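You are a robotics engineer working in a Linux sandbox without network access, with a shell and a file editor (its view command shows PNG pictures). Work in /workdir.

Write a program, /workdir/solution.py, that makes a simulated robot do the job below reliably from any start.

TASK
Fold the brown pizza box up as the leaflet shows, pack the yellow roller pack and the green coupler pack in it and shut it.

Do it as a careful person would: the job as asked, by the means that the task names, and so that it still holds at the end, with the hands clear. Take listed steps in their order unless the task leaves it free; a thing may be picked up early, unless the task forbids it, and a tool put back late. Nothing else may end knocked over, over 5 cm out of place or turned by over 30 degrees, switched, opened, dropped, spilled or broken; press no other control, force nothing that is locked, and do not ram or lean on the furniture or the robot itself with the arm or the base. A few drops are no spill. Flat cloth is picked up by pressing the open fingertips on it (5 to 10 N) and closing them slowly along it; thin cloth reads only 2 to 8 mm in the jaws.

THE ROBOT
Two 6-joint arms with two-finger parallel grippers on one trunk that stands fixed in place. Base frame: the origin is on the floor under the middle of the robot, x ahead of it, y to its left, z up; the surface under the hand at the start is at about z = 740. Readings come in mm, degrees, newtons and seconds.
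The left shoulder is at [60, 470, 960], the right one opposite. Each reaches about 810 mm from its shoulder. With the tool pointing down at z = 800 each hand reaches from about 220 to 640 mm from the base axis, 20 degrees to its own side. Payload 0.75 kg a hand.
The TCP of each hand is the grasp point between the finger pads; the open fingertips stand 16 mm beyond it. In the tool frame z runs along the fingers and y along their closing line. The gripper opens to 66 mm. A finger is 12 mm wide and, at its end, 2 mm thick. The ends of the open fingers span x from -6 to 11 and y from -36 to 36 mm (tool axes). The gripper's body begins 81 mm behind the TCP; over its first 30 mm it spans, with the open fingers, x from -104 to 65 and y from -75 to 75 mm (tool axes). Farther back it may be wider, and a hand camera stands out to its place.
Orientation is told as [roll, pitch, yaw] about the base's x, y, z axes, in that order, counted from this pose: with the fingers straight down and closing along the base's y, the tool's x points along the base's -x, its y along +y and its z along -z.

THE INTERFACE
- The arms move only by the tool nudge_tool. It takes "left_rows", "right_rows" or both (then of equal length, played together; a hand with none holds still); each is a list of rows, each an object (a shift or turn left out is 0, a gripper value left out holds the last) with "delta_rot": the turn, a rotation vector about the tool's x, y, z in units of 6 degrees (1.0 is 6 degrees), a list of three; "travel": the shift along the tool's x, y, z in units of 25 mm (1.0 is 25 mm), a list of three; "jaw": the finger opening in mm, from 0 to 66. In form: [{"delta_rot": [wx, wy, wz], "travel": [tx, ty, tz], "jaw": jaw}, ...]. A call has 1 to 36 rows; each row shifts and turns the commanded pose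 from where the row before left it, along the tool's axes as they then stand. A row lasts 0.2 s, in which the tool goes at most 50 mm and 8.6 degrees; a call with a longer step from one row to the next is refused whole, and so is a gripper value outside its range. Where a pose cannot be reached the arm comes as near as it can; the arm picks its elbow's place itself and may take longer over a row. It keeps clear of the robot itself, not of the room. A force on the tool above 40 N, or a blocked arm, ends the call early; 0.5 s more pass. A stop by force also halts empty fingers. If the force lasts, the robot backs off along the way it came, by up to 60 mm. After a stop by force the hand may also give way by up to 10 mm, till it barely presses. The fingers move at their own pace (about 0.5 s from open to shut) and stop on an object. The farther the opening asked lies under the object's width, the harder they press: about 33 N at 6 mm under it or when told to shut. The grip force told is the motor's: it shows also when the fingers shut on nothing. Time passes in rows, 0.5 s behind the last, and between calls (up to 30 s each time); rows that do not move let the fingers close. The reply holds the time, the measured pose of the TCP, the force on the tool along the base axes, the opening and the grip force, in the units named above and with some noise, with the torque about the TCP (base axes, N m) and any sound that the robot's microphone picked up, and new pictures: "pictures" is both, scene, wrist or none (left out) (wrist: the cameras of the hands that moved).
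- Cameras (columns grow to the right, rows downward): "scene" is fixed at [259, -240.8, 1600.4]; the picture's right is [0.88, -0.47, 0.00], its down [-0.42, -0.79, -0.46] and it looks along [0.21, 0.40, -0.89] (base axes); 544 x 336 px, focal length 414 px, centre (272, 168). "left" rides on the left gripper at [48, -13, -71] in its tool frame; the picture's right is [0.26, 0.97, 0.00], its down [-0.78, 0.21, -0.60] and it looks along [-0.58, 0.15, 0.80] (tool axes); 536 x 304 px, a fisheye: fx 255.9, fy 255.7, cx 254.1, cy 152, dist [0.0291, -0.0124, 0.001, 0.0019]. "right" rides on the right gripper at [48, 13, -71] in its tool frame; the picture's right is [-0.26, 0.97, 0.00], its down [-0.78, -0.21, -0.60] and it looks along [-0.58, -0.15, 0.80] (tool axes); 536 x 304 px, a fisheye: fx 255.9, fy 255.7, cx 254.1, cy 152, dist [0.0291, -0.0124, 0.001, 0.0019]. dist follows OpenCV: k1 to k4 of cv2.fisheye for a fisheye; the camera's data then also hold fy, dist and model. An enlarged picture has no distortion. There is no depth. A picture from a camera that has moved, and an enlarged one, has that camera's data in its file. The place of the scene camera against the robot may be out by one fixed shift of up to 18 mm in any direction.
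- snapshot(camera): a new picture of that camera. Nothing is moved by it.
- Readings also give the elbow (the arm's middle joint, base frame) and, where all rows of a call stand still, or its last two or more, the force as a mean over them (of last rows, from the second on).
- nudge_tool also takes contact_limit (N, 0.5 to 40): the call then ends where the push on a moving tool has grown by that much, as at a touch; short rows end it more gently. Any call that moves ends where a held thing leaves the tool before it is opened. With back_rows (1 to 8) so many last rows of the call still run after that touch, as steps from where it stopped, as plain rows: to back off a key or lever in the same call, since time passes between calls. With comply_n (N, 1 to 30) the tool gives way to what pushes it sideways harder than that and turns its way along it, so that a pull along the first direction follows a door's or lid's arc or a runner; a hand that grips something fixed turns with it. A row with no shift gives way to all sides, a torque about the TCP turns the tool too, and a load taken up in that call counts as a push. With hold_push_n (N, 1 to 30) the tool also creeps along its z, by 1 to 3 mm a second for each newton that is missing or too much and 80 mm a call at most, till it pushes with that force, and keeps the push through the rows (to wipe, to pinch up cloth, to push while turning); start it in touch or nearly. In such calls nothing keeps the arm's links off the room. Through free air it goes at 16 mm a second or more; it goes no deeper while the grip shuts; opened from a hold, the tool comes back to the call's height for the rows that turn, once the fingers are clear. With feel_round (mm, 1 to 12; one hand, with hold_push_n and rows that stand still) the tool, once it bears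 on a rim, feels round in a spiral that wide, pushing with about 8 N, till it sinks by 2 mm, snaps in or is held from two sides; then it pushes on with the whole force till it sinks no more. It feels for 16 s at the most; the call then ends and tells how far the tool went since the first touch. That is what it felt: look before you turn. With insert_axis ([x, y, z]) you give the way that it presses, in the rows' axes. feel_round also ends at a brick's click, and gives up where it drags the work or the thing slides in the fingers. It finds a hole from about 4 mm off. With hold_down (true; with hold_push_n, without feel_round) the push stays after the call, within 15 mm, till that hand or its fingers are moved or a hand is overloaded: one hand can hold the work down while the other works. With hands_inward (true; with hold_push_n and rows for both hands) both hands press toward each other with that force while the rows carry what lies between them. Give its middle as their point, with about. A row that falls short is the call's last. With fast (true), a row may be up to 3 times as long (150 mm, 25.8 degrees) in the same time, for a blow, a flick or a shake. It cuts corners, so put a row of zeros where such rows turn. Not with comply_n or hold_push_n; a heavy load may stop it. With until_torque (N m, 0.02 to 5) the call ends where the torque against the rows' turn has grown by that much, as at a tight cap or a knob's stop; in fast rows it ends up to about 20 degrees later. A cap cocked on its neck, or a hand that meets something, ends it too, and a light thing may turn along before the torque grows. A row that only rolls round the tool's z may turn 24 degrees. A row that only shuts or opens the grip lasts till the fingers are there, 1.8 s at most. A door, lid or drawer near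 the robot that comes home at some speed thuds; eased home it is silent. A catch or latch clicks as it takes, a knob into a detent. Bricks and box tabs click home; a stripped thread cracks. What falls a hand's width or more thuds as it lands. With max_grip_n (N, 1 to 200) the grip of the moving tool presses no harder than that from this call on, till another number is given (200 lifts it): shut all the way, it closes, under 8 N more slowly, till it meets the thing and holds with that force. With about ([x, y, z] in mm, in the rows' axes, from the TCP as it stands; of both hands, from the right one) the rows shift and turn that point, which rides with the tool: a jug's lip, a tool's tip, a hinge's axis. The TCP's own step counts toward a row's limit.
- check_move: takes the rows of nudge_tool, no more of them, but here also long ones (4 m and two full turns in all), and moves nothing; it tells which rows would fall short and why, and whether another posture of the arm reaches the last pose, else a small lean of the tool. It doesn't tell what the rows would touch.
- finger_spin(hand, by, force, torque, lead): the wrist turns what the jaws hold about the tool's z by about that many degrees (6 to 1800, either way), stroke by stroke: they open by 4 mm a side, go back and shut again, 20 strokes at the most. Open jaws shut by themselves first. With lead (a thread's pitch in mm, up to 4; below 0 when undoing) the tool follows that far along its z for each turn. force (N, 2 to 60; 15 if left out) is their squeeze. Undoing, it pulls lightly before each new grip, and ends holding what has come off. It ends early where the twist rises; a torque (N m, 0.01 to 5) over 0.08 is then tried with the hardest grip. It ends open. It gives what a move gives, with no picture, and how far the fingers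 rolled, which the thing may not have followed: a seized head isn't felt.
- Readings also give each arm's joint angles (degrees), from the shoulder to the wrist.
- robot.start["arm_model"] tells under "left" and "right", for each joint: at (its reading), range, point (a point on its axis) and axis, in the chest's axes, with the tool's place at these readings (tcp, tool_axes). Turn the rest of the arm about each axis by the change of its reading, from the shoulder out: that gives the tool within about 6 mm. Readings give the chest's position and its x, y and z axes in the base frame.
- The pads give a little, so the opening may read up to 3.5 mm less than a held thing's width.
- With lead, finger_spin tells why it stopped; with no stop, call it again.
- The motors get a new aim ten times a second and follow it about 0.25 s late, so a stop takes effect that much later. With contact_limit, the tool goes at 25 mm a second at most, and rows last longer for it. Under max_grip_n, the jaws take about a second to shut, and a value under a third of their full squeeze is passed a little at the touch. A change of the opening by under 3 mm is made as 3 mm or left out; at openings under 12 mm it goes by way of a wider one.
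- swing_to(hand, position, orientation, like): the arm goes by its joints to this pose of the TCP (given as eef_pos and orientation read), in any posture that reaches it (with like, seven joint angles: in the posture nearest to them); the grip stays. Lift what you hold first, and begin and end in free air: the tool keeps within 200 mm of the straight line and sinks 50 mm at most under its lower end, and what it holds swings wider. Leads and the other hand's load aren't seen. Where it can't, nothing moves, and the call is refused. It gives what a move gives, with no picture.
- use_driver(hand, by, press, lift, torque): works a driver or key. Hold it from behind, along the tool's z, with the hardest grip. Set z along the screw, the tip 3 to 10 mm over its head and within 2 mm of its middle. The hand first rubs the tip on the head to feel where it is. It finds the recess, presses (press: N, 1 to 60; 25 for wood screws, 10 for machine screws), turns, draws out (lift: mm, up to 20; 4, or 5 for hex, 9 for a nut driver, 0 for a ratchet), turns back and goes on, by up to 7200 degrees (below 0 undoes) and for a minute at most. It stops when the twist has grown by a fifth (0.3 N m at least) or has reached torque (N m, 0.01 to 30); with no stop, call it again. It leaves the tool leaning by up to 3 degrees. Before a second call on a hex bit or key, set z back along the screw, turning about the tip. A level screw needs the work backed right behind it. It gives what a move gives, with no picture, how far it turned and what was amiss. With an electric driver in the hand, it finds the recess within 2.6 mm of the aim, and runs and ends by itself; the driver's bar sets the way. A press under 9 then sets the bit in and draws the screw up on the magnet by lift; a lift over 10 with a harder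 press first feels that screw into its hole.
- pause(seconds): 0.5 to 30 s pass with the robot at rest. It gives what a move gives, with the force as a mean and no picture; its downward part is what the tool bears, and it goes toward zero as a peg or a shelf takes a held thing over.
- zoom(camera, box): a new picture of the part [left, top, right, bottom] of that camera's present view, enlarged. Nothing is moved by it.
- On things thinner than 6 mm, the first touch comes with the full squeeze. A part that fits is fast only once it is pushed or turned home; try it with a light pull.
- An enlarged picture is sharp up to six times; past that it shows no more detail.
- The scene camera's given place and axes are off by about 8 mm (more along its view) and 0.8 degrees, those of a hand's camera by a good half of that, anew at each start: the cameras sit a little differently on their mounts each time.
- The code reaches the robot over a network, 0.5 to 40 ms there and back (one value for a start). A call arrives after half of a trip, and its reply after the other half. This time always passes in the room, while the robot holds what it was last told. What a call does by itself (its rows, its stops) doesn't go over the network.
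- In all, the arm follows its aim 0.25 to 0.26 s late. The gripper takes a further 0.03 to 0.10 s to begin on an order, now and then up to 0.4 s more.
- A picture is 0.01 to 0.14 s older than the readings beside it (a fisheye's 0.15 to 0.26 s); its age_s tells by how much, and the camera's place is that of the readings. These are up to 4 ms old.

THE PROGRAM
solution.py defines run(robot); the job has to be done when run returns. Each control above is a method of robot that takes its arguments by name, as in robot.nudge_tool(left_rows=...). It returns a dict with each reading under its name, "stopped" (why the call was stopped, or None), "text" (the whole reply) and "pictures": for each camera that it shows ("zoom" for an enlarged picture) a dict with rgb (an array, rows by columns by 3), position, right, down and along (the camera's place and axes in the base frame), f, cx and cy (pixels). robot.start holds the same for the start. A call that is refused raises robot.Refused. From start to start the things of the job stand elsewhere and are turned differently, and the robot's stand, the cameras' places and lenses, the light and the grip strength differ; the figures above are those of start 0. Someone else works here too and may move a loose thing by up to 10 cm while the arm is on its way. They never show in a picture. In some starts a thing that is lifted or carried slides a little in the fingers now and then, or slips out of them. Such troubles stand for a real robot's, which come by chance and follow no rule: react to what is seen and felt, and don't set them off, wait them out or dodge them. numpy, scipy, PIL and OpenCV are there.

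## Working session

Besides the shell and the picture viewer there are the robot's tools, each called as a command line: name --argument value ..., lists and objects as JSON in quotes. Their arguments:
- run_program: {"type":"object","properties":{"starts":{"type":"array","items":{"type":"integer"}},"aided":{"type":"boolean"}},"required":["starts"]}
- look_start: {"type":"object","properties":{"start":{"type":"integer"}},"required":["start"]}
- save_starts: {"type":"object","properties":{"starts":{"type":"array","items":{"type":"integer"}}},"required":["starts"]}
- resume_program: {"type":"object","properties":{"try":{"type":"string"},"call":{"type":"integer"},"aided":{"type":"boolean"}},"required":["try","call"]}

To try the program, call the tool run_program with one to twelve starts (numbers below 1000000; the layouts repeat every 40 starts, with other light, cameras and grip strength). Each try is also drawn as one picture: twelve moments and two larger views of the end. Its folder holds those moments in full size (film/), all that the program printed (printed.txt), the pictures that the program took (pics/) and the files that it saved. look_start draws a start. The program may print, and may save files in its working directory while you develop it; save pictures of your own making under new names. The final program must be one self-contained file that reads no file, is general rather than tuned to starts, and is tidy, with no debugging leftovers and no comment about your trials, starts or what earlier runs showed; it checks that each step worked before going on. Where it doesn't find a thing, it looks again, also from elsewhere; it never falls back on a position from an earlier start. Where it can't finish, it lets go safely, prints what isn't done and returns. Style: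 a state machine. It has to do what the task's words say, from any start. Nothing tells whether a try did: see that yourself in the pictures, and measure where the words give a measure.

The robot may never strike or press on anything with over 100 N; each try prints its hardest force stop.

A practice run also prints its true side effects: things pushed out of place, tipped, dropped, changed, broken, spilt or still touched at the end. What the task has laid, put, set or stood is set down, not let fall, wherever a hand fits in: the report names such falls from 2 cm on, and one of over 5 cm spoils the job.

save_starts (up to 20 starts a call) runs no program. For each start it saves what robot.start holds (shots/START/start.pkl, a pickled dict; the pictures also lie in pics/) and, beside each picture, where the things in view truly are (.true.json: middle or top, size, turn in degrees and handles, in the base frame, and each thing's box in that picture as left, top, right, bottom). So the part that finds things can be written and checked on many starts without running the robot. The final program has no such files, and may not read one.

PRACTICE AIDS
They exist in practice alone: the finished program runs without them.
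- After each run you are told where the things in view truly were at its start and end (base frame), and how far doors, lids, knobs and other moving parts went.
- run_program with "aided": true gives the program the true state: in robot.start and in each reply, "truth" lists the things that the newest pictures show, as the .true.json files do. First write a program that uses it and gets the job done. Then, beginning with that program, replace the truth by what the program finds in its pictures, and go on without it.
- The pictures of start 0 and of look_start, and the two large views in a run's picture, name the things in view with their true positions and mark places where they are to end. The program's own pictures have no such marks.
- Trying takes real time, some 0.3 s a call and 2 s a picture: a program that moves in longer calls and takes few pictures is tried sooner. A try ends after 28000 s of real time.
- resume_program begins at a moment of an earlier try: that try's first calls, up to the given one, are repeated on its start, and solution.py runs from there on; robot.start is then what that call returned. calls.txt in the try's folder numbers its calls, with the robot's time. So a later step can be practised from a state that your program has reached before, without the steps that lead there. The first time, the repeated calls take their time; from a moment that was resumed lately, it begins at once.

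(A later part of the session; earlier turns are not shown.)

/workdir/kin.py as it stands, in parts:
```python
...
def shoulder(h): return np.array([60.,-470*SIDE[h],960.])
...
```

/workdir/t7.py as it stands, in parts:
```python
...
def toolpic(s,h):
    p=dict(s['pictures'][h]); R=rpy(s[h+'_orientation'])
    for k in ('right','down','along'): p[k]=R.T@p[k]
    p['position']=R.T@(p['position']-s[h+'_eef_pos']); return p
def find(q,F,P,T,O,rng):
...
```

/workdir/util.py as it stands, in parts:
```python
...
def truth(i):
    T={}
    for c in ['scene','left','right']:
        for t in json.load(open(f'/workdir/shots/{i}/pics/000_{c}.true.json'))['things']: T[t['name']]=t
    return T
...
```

View /workdir/view/a.png

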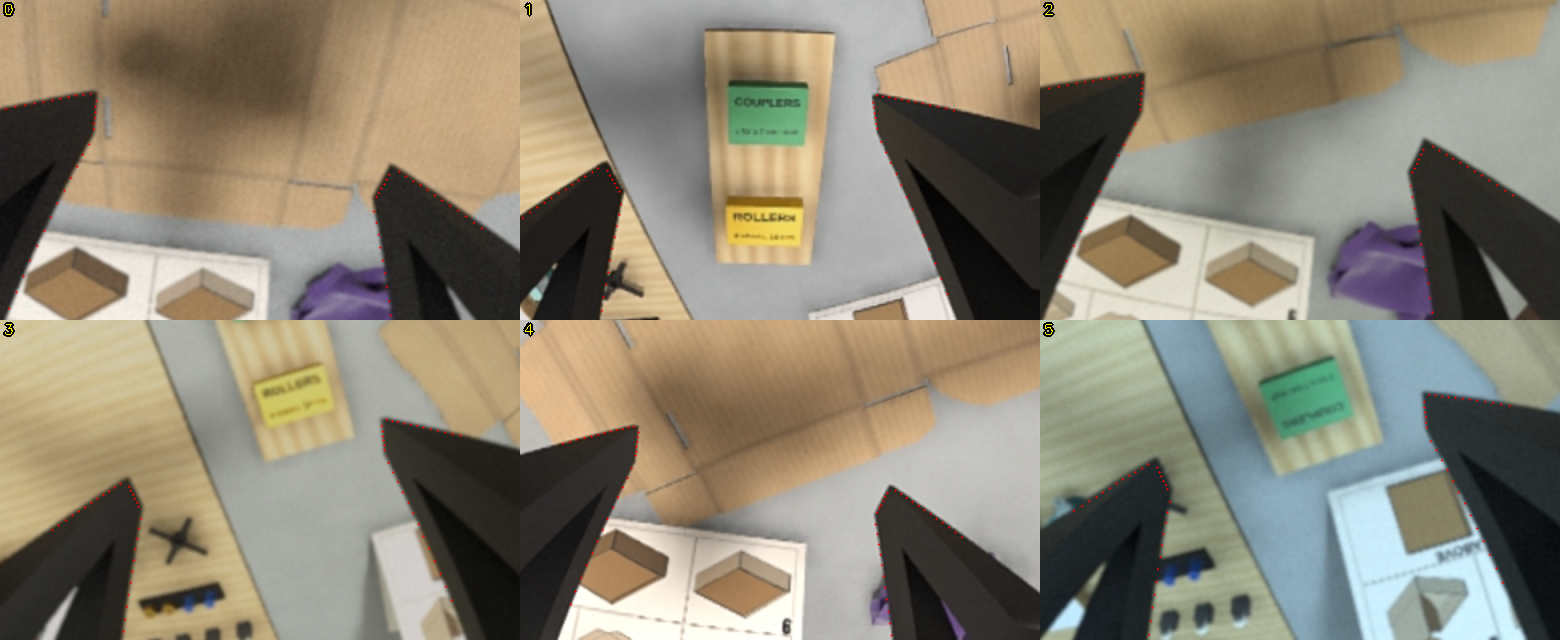

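```bash
mkdir -p /workdir/src; cd /workdir/src; cat > a_geom.py <<'E'
"""Fold a pizza box from its flat blank, pack two packs in it and shut the lid.

Units are mm, degrees and newtons; poses are 4 x 4 matrices. The box frame lies on the table under the
middle of the box's floor, with x toward the far side wall and y toward the lid.
"""
import cv2
import numpy as np
from scipy.optimize import least_squares
from scipy.spatial.transform import Rotation

RAD = np.pi / 180
TABLE = 740.0
X, Y, Z = np.eye(3)


class Failure(Exception):
    """A step that cannot be finished."""


# ---------------------------------------------------------------- geometry

def sin(angle):
    return np.sin(angle * RAD)


def cos(angle):
    return np.cos(angle * RAD)


def unit(v):
    return v / (np.linalg.norm(v, axis=-1, keepdims=True) + 1e-12)


def shift(x=0.0, y=0.0, z=0.0):
    pose = np.eye(4)
    pose[:3, 3] = x, y, z
    return pose


def turn(axis, angle):
    """Rotation about a unit axis through the origin."""
    x, y, z = axis
    cross = np.array([[0, -z, y], [z, 0, -x], [-y, x, 0]])
    pose = np.eye(4)
    pose[:3, :3] += sin(angle) * cross + (1 - cos(angle)) * cross @ cross
    return pose


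def twist(v):
    """Pose from a shift and a rotation vector."""
    return shift(*v[:3]) @ turn(unit(v[3:]), np.linalg.norm(v[3:]))


def untwist(pose):
    return np.r_[pose[:3, 3], Rotation.from_matrix(pose[:3, :3]).as_rotvec() / RAD]


def invert(pose):
    return np.linalg.inv(pose)


def apply(pose, points):
    return np.asarray(points, float) @ pose[:3, :3].T + pose[:3, 3]


def blend(a, b, share):
    return a @ twist(share * untwist(invert(a) @ b))


def steps(a, b, size):
    """Values from a to b, both included, at most size apart."""
    return np.linspace(a, b, 1 + max(1, int(np.ceil(abs(b - a) / size))))


DOWN = np.diag([-1.0, 1.0, -1.0, 1.0])


def leaning(toward, lean, yaw):
    """A tool that points down, yawed, with its top leant toward a compass direction."""
    return turn((-sin(toward), cos(toward), 0), lean) @ turn(Z, yaw) @ DOWN
E
cat > b_arm.py <<'E'


# ---------------------------------------------------------------- arms

UPPER_ARM = np.array([59.55, 0.0, 300.0])
FOREARM, HAND = 300.0, 199.7
FLANGE = turn(Y, 90)
LOWEST = np.array([-170, -100, 6, -170, 10, -170])
HIGHEST = np.array([170, 68, 175, 170, 122, 170])
STIFFNESS = np.array([130, 265, 227, 30, 37, 10]) * RAD * 1000    # N mm for a degree
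FRICTION = np.array([0.15, 0.66, 0.37, 0.2, 0.19, 0.12])          # how far a moving joint trails its command
PLAY = 0.28 * FRICTION                                            # how far a link trails its motor
SAG = np.array([0, -0.9, -0.37, 0, 0, 0])
OPEN = 66.0
TIP_X, TIP_Z, TIP_HALF = 4.2, 16.0, 5.8                           # the fingers' ends in the tool frame


def tip(y=0.0):
    """The middle of a finger's end, y from the tool's axis."""
    return np.array([TIP_X, y, TIP_Z])


def tool_at(point, attitude, y=0.0):
    """The tool pose with this attitude that puts tip(y) at a point."""
    return shift(*point) @ attitude @ shift(*-tip(y))


class Arm:
    """One arm, moved in true joint angles: its calibration, sag, friction and load are fed forward."""

    def __init__(self, link, name):
        self.link, self.name = link, name
        self.side = 1 if name == "right" else -1
        self.shoulder = np.array([60.0, -470.0 * self.side, 960.0])
        self.offset = np.zeros(6)       # true joint angles less the readings
        self.mount = np.zeros(6)        # twist of the camera from its told place
        self.blind = None               # pixels of the camera that the open fingers hide
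        self.trim = SAG.copy()
        self.drag = np.zeros(6)         # sense of each joint's last motion
        self.load = np.zeros(6)
        self.jaw = OPEN
        self.command = self.reading()
        self.aim = self.inverse(self.command)

    def chain(self, q):
        """The frames of the six joints and of the tool."""
        s = self.side
        frames = [shift(*self.shoulder) @ turn(Z, s * q[0])]
        for step in (turn(Y, q[1]), shift(*UPPER_ARM) @ turn(Y, q[2] - 90), shift(FOREARM) @ turn(X, s * q[3]),
                     turn(Y, q[4]), turn(X, s * q[5]), shift(HAND) @ FLANGE):
            frames.append(frames[-1] @ step)
        return frames

    def forward(self, q):
        return self.chain(q)[-1]

    def inverse(self, pose):
        """Joint angles for a tool pose, or None beyond the arm's length."""
        wrist = apply(pose, -HAND * Z) - self.shoulder
        upper, span = np.linalg.norm(UPPER_ARM), np.linalg.norm(wrist)
        if span >= upper + FOREARM:
            return None
        crook = np.arctan2(UPPER_ARM[0], UPPER_ARM[2]) / RAD
        rise = np.arccos((upper ** 2 + span ** 2 - FOREARM ** 2) / (2 * upper * span)) / RAD
        bend = np.arccos((upper ** 2 + FOREARM ** 2 - span ** 2) / (2 * upper * FOREARM)) / RAD
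        waist = np.arctan2(wrist[1], wrist[0]) / RAD
        lift = np.arccos(wrist[2] / span) / RAD - rise - crook
        elbow = 180 - bend + crook
        m = (turn(Z, waist) @ turn(Y, lift + elbow - 90)).T @ pose @ FLANGE.T
        return np.array([self.side * waist, lift, elbow, self.side * np.arctan2(m[1, 0], -m[2, 0]) / RAD,
                         np.arccos(np.clip(m[0, 0], -1, 1)) / RAD, self.side * np.arctan2(m[0, 1], m[0, 2]) / RAD])

    def solve(self, pose):
        """Like inverse, but None also where a joint would be near its end or the arm nearly straight."""
        q = self.inverse(pose)
        if q is None:
            return None
        read = q - self.offset
        return q if (read > LOWEST).all() and (read < HIGHEST).all() and q[2] > 24 else None

    def torques(self, q, wrench):
        """Joint torques for a force and a moment about the TCP."""
        frames = self.chain(q)
        axes = np.array([f[:3, k] for f, k in zip(frames, (2, 1, 1, 0, 1, 0))])
        axes[[0, 3, 5]] *= self.side
        levers = frames[-1][:3, 3] - np.array([f[:3, 3] for f in frames[:6]])
        return np.cross(axes, levers) @ wrench[:3] + axes @ wrench[3:]

    def reading(self):
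        roll, pitch, yaw = self.link.state[self.name + "_orientation"]
        return shift(*self.link.state[self.name + "_eef_pos"]) @ turn(Z, yaw) @ turn(Y, pitch) @ turn(X, roll) @ DOWN

    def joints(self):
        """The true joint angles, from the readings."""
        read = self.inverse(self.reading())
        effort = (self.inverse(self.command) - read - SAG) / FRICTION
        return read + self.offset - PLAY * np.clip(effort, -1, 1)

    def pose(self):
        return self.forward(self.joints())

    def goal(self):
        return self.forward(self.aim)

    def gap(self):
        return self.link.state[self.name + "_finger_gap"]

    def force(self):
        return np.array(self.link.state[self.name + "_contact_force"])

    def anchor(self, pose):
        """Swing to a pose as it is read, which makes the commanded pose known."""
        angles = Rotation.from_matrix((pose @ DOWN)[:3, :3]).as_euler("xyz", degrees=True)
        self.link.call("swing_to", hand=self.name, position=pose[:3, 3].tolist(), orientation=angles.tolist())
        self.command, self.trim, self.drag, self.load = pose, SAG.copy(), np.zeros(6), np.zeros(6)
        self.aim = self.joints()

    def send(self, targets, **options):
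        """Command a list of (joint readings, opening), a row each; steps too long for a row are split."""
        rows, poses, pose = [], [], self.command
        for q, jaw in targets:
            start, end = pose, self.forward(q)
            step = untwist(invert(start) @ end)
            count = int(max(np.linalg.norm(step[:3]) / 48, np.linalg.norm(step[3:]) / 8.4)) + 1
            for k in range(1, count + 1):
                before, pose = pose, blend(start, end, k / count)
                step = untwist(invert(before) @ pose)
                rows.append({"travel": (step[:3] / 25).tolist(), "delta_rot": (step[3:] / 6).tolist(),
                             "jaw": float(np.clip(jaw, 0, OPEN))})
                poses.append(pose)
        for first in range(0, len(rows), 36):
            reply = self.link.call("nudge_tool", **{self.name + "_rows": rows[first:first + 36]}, **options)
            self.command, self.jaw = poses[first:first + 36][-1], rows[first:first + 36][-1]["jaw"]
            if reply["stopped"]:
                self.command = self.reading()
                self.aim, self.load = self.joints(), np.zeros(6)
                return False
        return True

    def feed(self, q):
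        return q - self.offset + self.trim + (FRICTION + PLAY) * self.drag + self.torques(q, self.load) / STIFFNESS

    def follow(self, path, push=0.0, at=0.0, rest=0, **options):
        """Play a list of (true joint angles, opening), pressing down with tip(at) all the while."""
        targets, start = [], self.load
        for k, (q, jaw) in enumerate(path):
            motion = q - self.aim
            if abs(motion).max() > 1e-3:
                self.drag = np.tanh(motion / max(0.02, 0.06 * abs(motion).max()))
            wrench = np.r_[-push * Z, np.cross(self.forward(q)[:3, :3] @ tip(at), -push * Z)]
            self.load = start + (wrench - start) * min(1.0, (k + 1) / min(2, len(path)))
            self.aim = q
            targets.append((self.feed(q), jaw))
        return self.send(targets + targets[-1:] * rest, **options)

    def move(self, way, mm=10.0, degrees=4.0, **options):
        """Go along straight lines through poses, or (pose, opening) pairs, so far in a row."""
        path, pose, jaw = [], self.goal(), self.jaw
        for item in way if isinstance(way, list) else [way]:
            end, end_jaw = item if isinstance(item, tuple) else (item, jaw)
            step = untwist(invert(pose) @ end)
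            count = int(max(np.linalg.norm(step[:3]) / mm, np.linalg.norm(step[3:]) / degrees) - 1e-3) + 1
            for share in np.arange(1, count + 1) / count:
                q = self.inverse(blend(pose, end, share))
                if q is None:
                    raise Failure(f"the {self.name} hand cannot reach far enough")
                path.append((q, jaw + share * (end_jaw - jaw)))
            pose, jaw = end, end_jaw
        return self.follow(path, **options)

    def grip(self, jaw, rows=3, **options):
        return self.send([(self.inverse(self.command), jaw)] * rows, **options)

    def settle(self, tolerance=1.0, tries=2):
        """Trim away what is left between the aim and the measured pose, in free air."""
        for _ in range(tries):
            error = self.aim - self.joints()
            miss = untwist(invert(self.pose()) @ self.goal())
            if np.linalg.norm(miss[:3]) < tolerance and np.linalg.norm(miss[3:]) < 0.4 * tolerance:
                return
            sense = np.where(abs(error) > 0.06, np.sign(error), self.drag)
            onward = sense * self.drag > 0.5
            self.trim += np.where(onward | (abs(self.drag) < 0.5), 0.8, 0.5) * error
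            self.drag = np.where(onward, sense, 0.8 * sense)
            self.send([(self.feed(self.aim), self.jaw)])

    def raised(self, q, height):
        """The joints with the tool lifted to a height over the table, drawn in where the arm is too short."""
        pose = self.forward(q)
        if pose[2, 3] >= TABLE + height:
            return q
        pose[2, 3] = TABLE + height
        while self.inverse(pose) is None or self.inverse(pose)[2] < 24:
            pose[:2, 3] += 3 * unit(self.shoulder[:2] - pose[:2, 3])
        return self.inverse(pose)

    def travel(self, pose, jaw=OPEN, height=110.0):
        """Go up, across by the joints and down to a pose."""
        end = self.inverse(pose)
        if end is None:
            raise Failure(f"the {self.name} hand cannot reach far enough")
        up, over = self.raised(self.aim, height), self.raised(end, height)
        path = []
        for a, b, opening, floor in ((self.aim, up, self.jaw, 0), (up, over, jaw, height), (over, end, jaw, 0)):
            first, last = self.forward(a), self.forward(b)
            count = int(np.ceil(max(abs(b - a).max() / 7.5, np.linalg.norm((last - first)[:3, 3]) / 30) - 1e-3))
            for share in np.arange(1, count + 1) / max(count, 1):
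                q = self.raised(a + share * (b - a), floor) if floor else self.inverse(blend(first, last, share))
                path.append((q, opening))
        if not self.follow(path or [(end, jaw)], rest=1):
            raise Failure(f"the {self.name} arm was stopped on its way")


class Link:
    """The robot's controls and its latest readings."""

    def __init__(self, robot):
        self.robot, self.state = robot, robot.start

    def call(self, control, **arguments):
        reply = getattr(self.robot, control)(**arguments)
        if "left_eef_pos" in reply:
            self.state = reply
        return reply
E
cat > c_card.py <<'E'


# ---------------------------------------------------------------- the blank

CARD = 3.0
SIDE, FRONT, EAR, WING, LID, FLAP = 91.5, 81.6, 78.15, 86.9, 134.7, 288.0     # creases, from the floor's middle
TOP, INNER, INNER_EDGE = 134.6, 141.3, 193.0
WALL, EAR_LENGTH, WING_WIDTH, FLAP_LENGTH = 53.4, 60.3, 45.4, 45.6
SIDES = (("far", 1), ("near", -1))


def mirrored(half):
    return half + [(-x, y) for x, y in reversed(half)]


def blank():
    """name: (parent, the crease's outward direction, its distance, the outline as it lies flat)."""
    panels = {
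        "floor": (None, None, 0, mirrored([(SIDE, -FRONT), (SIDE, FRONT)])),
        "front": ("floor", -Y, FRONT, mirrored([(92.7, -FRONT), (92.7, -TOP)])),
        "top": ("front", -Y, TOP, mirrored([(89.2, -TOP), (88.9, -INNER)])),
        "inner": ("top", -Y, INNER, mirrored([(88.9, -INNER), (86.1, -193), (68, -193), (66, -195.9),
                                              (34.5, -195.9), (32.5, -193)])),
        "back": ("floor", Y, FRONT, mirrored([(92.7, FRONT), (92.7, LID)])),
        "lid": ("back", Y, LID, mirrored([(87.4, LID), (87.4, FLAP)])),
        "flap": ("lid", Y, FLAP, mirrored([(82.7, FLAP), (70.7, 333.6)])),
    }
    wall = [(SIDE, -EAR), (144.9, -EAR), (144.9, EAR), (SIDE, EAR)]
    ear = [(94.7, EAR), (142.9, EAR), (143, 118.3), (132.9, 138.5), (94.7, 138.5)]
    wing = [(WING, 141.1), (96.3, 143.3), (105.7, 149.6), (114.9, 159.8), (123.7, 173.7), (132.4, 191),
            (132.3, 264.4), (WING, 282.2)]
    for side, s in SIDES:
        panels[side + " wall"] = ("floor", s * X, SIDE, [(s * x, y) for x, y in wall])
        panels[side + " wing"] = ("lid", s * X, WING, [(s * x, y) for x, y in wing])
        for end, e in (("front", -1), ("back", 1)):
            panels[f"{side} {end} ear"] = (side + " wall", e * Y, EAR, [(s * x, e * y) for x, y in ear])
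    return panels


PANELS = blank()
CREASES = list(PANELS)[1:]
OUTLINES = [np.array(panel[3], np.float32) for panel in PANELS.values()]


def rim_samples():
    """Points along the panels' outlines: the panel's number, the point and the outward direction."""
    owners, points, outward = [], [], []
    for number, outline in enumerate(OUTLINES):
        sense = np.sign(cv2.contourArea(outline, oriented=True))
        for a, b in zip(outline, np.roll(outline, -1, axis=0)):
            length = np.linalg.norm(b - a)
            count = int((length - 2) / 6)
            for k in range(count):
                owners.append(number)
                points.append([*(a + unit(b - a) * (2 + (k + 0.5) / count * (length - 4))), 0])
                outward.append(sense * np.cross([*unit(b - a), 0], Z))
    return np.array(owners), np.array(points), np.array(outward)


def fine_outline(outline):
    """An outline with corners every 20 mm, so that it stays true in a fisheye."""
    pairs = zip(outline, np.roll(outline, -1, axis=0))
    points = np.vstack([np.linspace(a, b, int(np.linalg.norm(b - a) / 20) + 1, endpoint=False) for a, b in pairs])
    return np.c_[points, np.zeros(len(points))]


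def panel_mask(outline):
    """A panel drawn at two pixels a millimetre, with the origin at pixel (400, 400)."""
    return cv2.fillPoly(np.zeros((1100, 800), np.uint8), [np.round(outline * 2 + 400).astype(np.int32)], 1) > 0


RIM_OWNER, RIM_POINT, RIM_OUTWARD = rim_samples()
FINE_OUTLINES = [fine_outline(outline) for outline in OUTLINES]
PANEL_MASKS = [panel_mask(outline) for outline in OUTLINES]


class Box:
    """Where the blank lies and how far each crease is folded."""

    NAMES = ["x", "y", "yaw"] + CREASES

    def __init__(self, values=None):
        self.values = np.zeros(len(self.NAMES)) if values is None else np.array(values, float)

    def __getitem__(self, name):
        return self.values[self.NAMES.index(name)]

    def __setitem__(self, name, value):
        self.values[self.NAMES.index(name)] = value

    def placed(self, x, y, yaw):
        return Box([x, y, yaw, *self.values[3:]])

    def frame(self):
        return shift(self["x"], self["y"], TABLE) @ turn(Z, self["yaw"])

    def panels(self):
        """For each panel, the pose that takes its flat outline to the middle of its thickness."""
        poses = {"floor": self.frame() @ shift(z=CARD / 2)}
        for name, angle in zip(CREASES, self.values[3:]):
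            parent, outward, distance, _ = PANELS[name]
            fold = turn((outward[1], -outward[0], 0), angle)
            fold[:3, 3] = distance * (outward - fold[:3, :3] @ outward)
            poses[name] = poses[parent] @ fold
        return np.array(list(poses.values()))

    def outlines(self):
        return [apply(pose, outline) for pose, outline in zip(self.panels(), FINE_OUTLINES)]

    def rim(self, eye):
        """The rim samples on the faces that are turned toward an eye, and their outward directions."""
        poses = self.panels()
        facing = np.sign(np.einsum("ij,ij->i", eye - poses[:, :3, 3], poses[:, :3, 2]))
        local = RIM_POINT + np.outer(facing[RIM_OWNER], Z * CARD / 2)
        turns = poses[RIM_OWNER, :3, :3]
        return (np.einsum("nij,nj->ni", turns, local) + poses[RIM_OWNER, :3, 3],
                np.einsum("nij,nj->ni", turns, RIM_OUTWARD))

    def first_hit(self, eye, points):
        """How far behind each point the ray from an eye first meets another panel than the point's own."""
        length = np.linalg.norm(points - eye, axis=1)
        nearest = np.full(len(points), np.inf)
        for number, (pose, mask) in enumerate(zip(self.panels(), PANEL_MASKS)):
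            start = apply(invert(pose), eye)
            rays = (points - eye) @ pose[:3, :3]
            share = (np.sign(start[2]) * CARD / 2 - start[2]) / (rays[:, 2] + 1e-9)
            cell = np.clip((start[:2] + share[:, None] * rays[:, :2]) * 2 + 400.5, 0, [799, 1099]).astype(int)
            hit = mask[cell[:, 1], cell[:, 0]] & (share > 0) & (RIM_OWNER != number)
            nearest[hit] = np.minimum(nearest[hit], (share[hit] - 1) * length[hit])
        return nearest
E
cat > d_see.py <<'E'


# ---------------------------------------------------------------- pictures

def sample(image, pixels):
    """Bilinear samples of an image; zero outside it."""
    grid = (pixels.reshape(-1, pixels.shape[-2], 2) - 0.5).astype(np.float32)
    return cv2.remap(image, grid, None, cv2.INTER_LINEAR).reshape(pixels.shape[:-1] + image.shape[2:])


def steepest_fall(image, pixels, normals, reach, usable=None):
    """For each pixel, where along its normal the image falls most steeply, and by how much."""
    offsets = np.arange(-reach - 1, reach + 1.01, 0.5)
    line = pixels[:, None] + offsets[None, :, None] * normals[:, None]
    along = normals[:, None, ::-1] * [1, -1]
    profile = sum(sample(image, line + k * along) for k in (-1, 0, 1)) / 3
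    fall = profile[:, :-2] - profile[:, 2:]
    if usable is not None:
        good = sample(usable, line) > 0.99
        fall = fall * (good[:, :-2] & good[:, 2:] & good[:, [len(offsets) // 2]])
    best = np.clip(fall.argmax(axis=1), 1, fall.shape[1] - 2)
    a, b, c = (fall[np.arange(len(best)), best + k] for k in (-1, 0, 1))
    peak = offsets[best + 1] + 0.5 * np.clip(0.5 * (a - c) / np.minimum(a - 2 * b + c, -1e-6), -1, 1)
    return pixels + peak[:, None] * normals, np.where((a > 0) & (c > 0), b, 0)


class View:
    """A picture, the pose of its camera (right, down, along) and how far that pose is trusted."""

    def __init__(self, picture, correction=np.eye(4), blind=None, doubt=(1.0, 0.2)):
        self.rgb = picture["rgb"].astype(np.float32)
        self.lens = {key: picture[key] for key in ("f", "fy", "cx", "cy", "dist") if key in picture}
        self.told = shift(*picture["position"])
        self.told[:3, :3] = Rotation.from_matrix(np.c_[picture["right"], picture["down"], picture["along"]]).as_matrix()
        self.pose = correction @ self.told
        self.doubt = np.repeat(doubt, 3)
        self.brightness = cv2.GaussianBlur(self.rgb.max(axis=2), (0, 0), 0.7)
        self.warmth = cv2.GaussianBlur(self.rgb[..., 0] - self.rgb[..., 2], (0, 0), 0.7)
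        self.usable = np.ones_like(self.warmth) if blind is None else 1 - blind.astype(np.float32)
        self.evidence = self.rim_usable = self.contrast = None

    def project(self, points, pose=None):
        x, y, z = np.moveaxis(apply(invert(self.pose if pose is None else pose), points), -1, 0)
        lens = self.lens
        if "dist" in lens:
            radius = np.hypot(x, y) + 1e-9
            angle = np.minimum(np.arctan2(radius, z), 1.5)
            scale = angle * (1 + sum(k * angle ** (2 * n + 2) for n, k in enumerate(lens["dist"]))) / radius
        else:
            scale = 1 / np.maximum(z, 1.0)
        return np.stack([lens["cx"] + lens["f"] * scale * x, lens["cy"] + lens.get("fy", lens["f"]) * scale * y], -1)

    def normals(self, points, along, outward, pose=None):
        """The pixels of points on an edge, and the edge's outward normals there."""
        pixels = self.project(points, pose)
        normals = unit(self.project(points + 0.1 * along, pose) - pixels)[:, ::-1] * [1, -1]
        sense = np.sum(normals * (self.project(points + 0.1 * outward, pose) - pixels), axis=1, keepdims=True)
        return pixels, normals * np.sign(sense)

    def draw(self, outlines, pose=None):
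        mask = np.zeros(self.warmth.shape, np.uint8)
        corners = np.round(np.clip(self.project(np.vstack(outlines), pose) - 0.5, -2000, 2000) * 16).astype(np.int32)
        for polygon in np.split(corners, np.cumsum([len(outline) for outline in outlines])[:-1]):
            cv2.fillPoly(mask, [polygon], 1, shift=4)
        return mask

    def classify(self, card=None):
        """Rate each pixel from 1 (brown card) to -1 (table); dark grey things, as the arms, rate 0."""
        colour = self.warmth / (self.brightness + 8)
        lit = (self.usable > 0) & (self.brightness > 0.35 * np.percentile(self.brightness, 90))
        near = np.ones_like(lit) if card is None else cv2.dilate(card, np.ones((61, 61), np.uint8)) > 0
        if (lit & near).sum() < 2000:
            near = np.ones_like(lit)
        values = colour[lit & near]
        low, high = np.percentile(values, [8, 92])
        for _ in range(4):
            split = (low + high) / 2
            low, high = np.median(values[values <= split]), np.median(values[values >= split])
        high = max(high, low + 0.2)
        rating = np.clip((colour - (low + high) / 2) / (0.3 * (high - low)), -1, 1)
        table = np.percentile(self.brightness[lit & near & (rating < 0)], 70)
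        trust = np.clip((self.brightness / table - np.where(rating > 0, 0.12, 0.55)) / 0.15, 0, 1)
        coloured = self.rgb[..., 1] > 1.15 * self.rgb[..., 0] + 25
        self.evidence = (rating * trust * self.usable * ~coloured).astype(np.float32)
        dark = ((rating < 0) & (self.brightness < 0.4 * table)).astype(np.uint8)
        robot = cv2.dilate(cv2.morphologyEx(dark, cv2.MORPH_OPEN, np.ones((5, 5), np.uint8)), np.ones((7, 7), np.uint8))
        self.rim_usable = self.usable * (1 - robot)
        self.contrast = (high - low) * table

    def overlap(self, outlines, pose=None):
        return float(self.evidence.ravel() @ self.draw(outlines, pose).ravel())

    def find_rim(self, box, pose, reach):
        """Match the box's visible rim samples with edges: their numbers, the edge pixels, normals and weights."""
        eye = pose[:3, 3]
        points, outward = box.rim(eye)
        along = np.cross(outward, box.panels()[RIM_OWNER, :3, 2])
        away = unit(np.cross(along, points - eye))
        steep = np.sum(away * outward, axis=1)
        behind = box.first_hit(eye, points + 3.5 * away * np.sign(steep)[:, None])
        clear = (box.first_hit(eye, points) > -2) & (behind > 12) & (abs(steep) > 0.15)
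        numbers = np.flatnonzero(clear)
        if not len(numbers):
            return numbers, np.zeros((0, 2)), np.zeros((0, 2)), np.zeros(0)
        pixels, normals = self.normals(points[numbers], along[numbers], outward[numbers], pose)
        edges, fall = steepest_fall(self.warmth, pixels, normals, reach, self.rim_usable)
        found = fall > 0.08 * self.contrast
        weights = np.where(np.isinf(behind[numbers]), 1.0, 0.5)
        return numbers[found], edges[found], normals[found], weights[found]


def descend(score, spreads, rounds=3):
    """Maximise a score from zero by searching each value in turn, over ever finer grids."""
    values, active = np.zeros(len(spreads)), np.flatnonzero(spreads)
    for fineness in 0.5 ** np.arange(rounds):
        for k in active:
            trials = [values + np.eye(len(values))[k] * step * spreads[k] * fineness
                      for step in (0, -0.4, 0.4, -0.8, 0.8, -1.2, 1.2, -1.8, 1.8, -2.4, 2.4)]
            values = max(trials, key=score)
    return values


def refine(box, spreads, views, start, reaches):
    """Fit the box and small twists of the cameras to the edges in the views.

    The unknowns are the box's values and six for each view; spreads and the views' doubts are their priors.
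    Returns the unknowns, their information matrix and the share of the rim samples that fit.
    """
    prior = np.concatenate([spreads] + [view.doubt for view in views])
    active, count = np.flatnonzero(prior), len(spreads)

    def state(x):
        poses = [view.pose @ twist(x[count + 6 * k:count + 6 * k + 6]) for k, view in enumerate(views)]
        return Box(box.values + x[:count]), poses

    def misses(x, matches):
        moved, poses = state(x)
        return np.concatenate([np.sum((view.project(moved.rim(pose[:3, 3])[0][numbers], pose) - edges) * normals, 1)
                               for view, pose, (numbers, edges, normals, _) in zip(views, poses, matches)])

    x = start.copy()
    for reach in reaches:
        moved, poses = state(x)
        matches = [view.find_rim(moved, pose, reach) for view, pose in zip(views, poses)]
        weights = np.concatenate([match[3] for match in matches])
        miss = misses(x, matches)
        slopes = np.array([(misses(x + np.eye(len(x))[k] * 0.01, matches) - miss) / 0.01 for k in active]).T
        step = np.zeros(len(active))
        for _ in range(4):
            trust = weights / (1 + ((miss + slopes @ step) / (reach / 4)) ** 2) / 0.7 ** 2
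            information = (slopes.T * trust) @ slopes + np.diag(prior[active] ** -2.0)
            step = -np.linalg.solve(information, (slopes.T * trust) @ miss + x[active] / prior[active] ** 2)
        x[active] += step
    return x, information, int(np.sum(abs(miss + slopes @ step) < 0.8))


def locate_camera(view, box, search):
    """The pose of a view's camera against the flat blank, its information matrix and the edges that fit."""
    outlines = box.outlines()
    view.classify(view.draw(outlines))
    turns = np.zeros(3)
    if search:
        grid = [np.array([a, b, 0.0]) for a in np.arange(-8, 8.1, 2) for b in np.arange(-8, 8.1, 2)]
        score = lambda v: view.overlap(outlines, view.pose @ twist(np.r_[0, 0, 0, v]))
        turns = max(grid, key=score)
        turns = turns + descend(lambda v: score(turns + v), np.array([1.0, 1.0, 3.0]))
    fixed = np.zeros(len(box.values))
    x, information, fitting = refine(box, fixed, [view], np.r_[fixed, 0, 0, 0, turns],
                                     (12, 9, 6, 4, 2.5, 2) if search else (5, 3, 2, 2))
    return view.pose @ twist(x[-6:]), information, fitting


def finger_edges(gap):
    """The outlines of the fingers' ends as a hand camera sees them: points, directions along and outward."""
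    rows = []
    for s in (-1, 1):
        y = s * (gap / 2 + 0.6)
        far, near = np.array([-0.333, s * 0.086, -1]), np.array([0.22, s * 0.377, -1])
        rows += [([TIP_X - TIP_HALF, y, TIP_Z] + d * far, far, (-1, -s, 0)) for d in np.arange(2, 40, 3)]
        rows += [([TIP_X + TIP_HALF, y, TIP_Z] + d * near, near, (1, 0.2 * s, 0.3)) for d in np.arange(2, 26, 2)]
        rows += [((TIP_X + x, y, TIP_Z), X, (0, -s, 0.3)) for x in np.linspace(-4, 4, 6)]
    return [np.array(column, float) for column in zip(*rows)]


def match_fingers(view, brightness, told, gap):
    """Find the open fingers in a hand camera that is told to sit at a pose in the tool frame.

    Returns the camera's twist from there, and a function that gives the misses in pixels for any twist.
    """
    points, along, outward = finger_edges(gap)
    dark = -cv2.GaussianBlur(np.minimum(brightness, 110), (0, 0), 1.5)
    _, normals = view.normals(points, along, outward, told)
    shifts = np.mgrid[-16:16.1:1.5, -16:16.1:1.5, -20:20.1:2.5].reshape(3, -1).T
    pixels = view.project(points - shifts[:, None], told)
    score = (sample(dark, pixels - 3 * normals) - sample(dark, pixels + 3 * normals)).sum(axis=1)
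    mount = np.r_[shifts[score.argmax()] @ told[:3, :3], 0, 0, 0]
    for reach in (5, 3, 2):
        pixels, normals = view.normals(points, along, outward, told @ twist(mount))
        edges, fall = steepest_fall(-brightness, pixels, normals, reach)

        def misses(v):
            return np.sum((view.project(points, told @ twist(v)) - edges) * normals, axis=1)[fall > 6]

        mount = least_squares(lambda v: np.r_[misses(v) / 0.3, v[:3] / 8, v[3:] / 0.4], mount, loss="cauchy").x
    return mount, misses


def hidden_by_fingers(brightness):
    """The pixels of a hand camera that are dark in every picture: the fingers and the lens's rim."""
    dark = (brightness < 0.5 * np.median(brightness[:80])).astype(np.uint8)
    dark = cv2.morphologyEx(dark, cv2.MORPH_CLOSE, np.ones((25, 25), np.uint8))
    return cv2.dilate(dark, np.ones((7, 7), np.uint8)) > 0


def find_blank(view):
    """The place of the flat blank in a view of the whole table, by trying its shape everywhere."""
    cell, size = 5.0, 150
    view.classify()
    xs, ys = np.arange(-150, 1000, cell), np.arange(-600, 850, cell)
    plane = np.stack([*np.meshgrid(xs, ys), np.full((len(ys), len(xs)), TABLE + CARD)], axis=-1)
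    seen = sample(view.evidence, view.project(plane))
    best = (-np.inf,)
    for yaw in np.arange(-60, 60.1, 2):
        shape = np.zeros((size, size), np.uint8)
        for outline in Box().placed(0, 0, yaw).outlines():
            cv2.fillPoly(shape, [np.round(outline[:, :2] / cell + size / 2).astype(np.int32)], 1)
        template = 3.0 * shape - 2.0 * cv2.dilate(shape, np.ones((9, 9), np.uint8))
        scores = cv2.matchTemplate(seen, template.astype(np.float32), cv2.TM_CCORR)
        _, score, _, (column, row) = cv2.minMaxLoc(scores)
        best = max(best, (score / abs(template).sum(), xs[column + size // 2], ys[row + size // 2], yaw))
    return Box().placed(*best[1:]), best[0]
E
cat > ../build.py <<'E'
import glob
def source(skip=()):
    return ''.join(open(f).read() for f in sorted(glob.glob('/workdir/src/[a-y]_*.py')))
if __name__=='__main__':
    open('/workdir/main.py','w').write(source())
E
cd ..; python3 build.py; cat > t8.py <<'E'
import main as M, numpy as np, time, util
np.set_printoptions(precision=1,suppress=True,linewidth=200)
for i in range(40):
    s=util.start(i); v=M.View(s['pictures']['scene']); t=time.time(); b,sc=M.find_blank(v); T=util.truth(i)['brown pizza box']
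    v.doubt=np.repeat([20,2.],3); p,I,n=M.locate_camera(v,b,True)
    print(i,b.values[:3]-np.r_[T['centre'][:2],T['yaw']],round(sc,2),n,round(time.time()-t,1),end=' | ' if i%2==0 else '\n')
E
python3 t8.py
```

```text
0 [10. -2.  0.] 0.6 158 0.3 | 1 [-4.  2.  0.] 0.78 175 0.2
2 [13. -6.  0.] 0.73 163 0.2 | 3 [29. 14.  0.] 0.86 226 0.3
4 [-16.   5.   1.] 0.77 170 0.2 | 5 [26. 14.  0.] 0.91 237 0.2
6 [-5. 34.  1.] 0.8 197 0.3 | 7 [-1. -8.  0.] 0.94 240 0.3
8 [15. -5.  0.] 0.67 152 0.2 | 9 [  1. -10.   0.] 0.69 149 0.3
10 [ 7. -3.  0.] 0.93 236 0.2 | 11 [-3. 29. -1.] 0.6 157 0.2
12 [-2. 14.  2.] 0.63 154 0.3 | 13 [-42.  -7.   0.] 0.74 175 0.2
14 [-18. -23.   1.] 0.56 19 0.3 | 15 [12.  2. -1.] 0.78 165 0.3
16 [10.  1.  1.] 0.71 157 0.3 | 17 [ 0. -8.  1.] 0.86 202 0.4
18 [-17.  18.   2.] 0.66 121 0.2 | 19 [ 1. 20.  0.] 0.93 239 0.2
20 [-26.   4.   1.] 0.92 240 0.3 | 21 [-16.  18.   0.] 0.6 36 0.3
22 [18. -5.  1.] 0.93 240 0.3 | 23 [31.  4.  0.] 0.88 226 0.3
24 [13.  6. -1.] 0.92 241 0.3 | 25 [ 15. -17.   0.] 0.8 198 0.3
26 [11.  5. -1.] 0.75 180 0.3 | 27 [12. -9. -1.] 0.88 240 0.3
28 [-19.  15.   1.] 0.83 222 0.3 | 29 [ 7. -5.  1.] 0.68 160 0.3
30 [-29. -11.   0.] 0.75 165 0.3 | 31 [11.  3.  1.] 0.89 235 0.3
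32 [-1. -3.  2.] 0.89 229 0.3 | 33 [ 5. 14.  1.] 0.82 212 0.3
34 [-16.  14.   0.] 0.6 171 0.3 | 35 [-24.   3.  -1.] 0.59 141 0.3
36 [ 8. -1.  0.] 0.86 220 0.3 | 37 [14. -1.  0.] 0.51 154 0.2
38 [ 0. -8. -1.] 0.94 241 0.2 | 39 [-12.   6.   0.] 0.65 144 0.3
```

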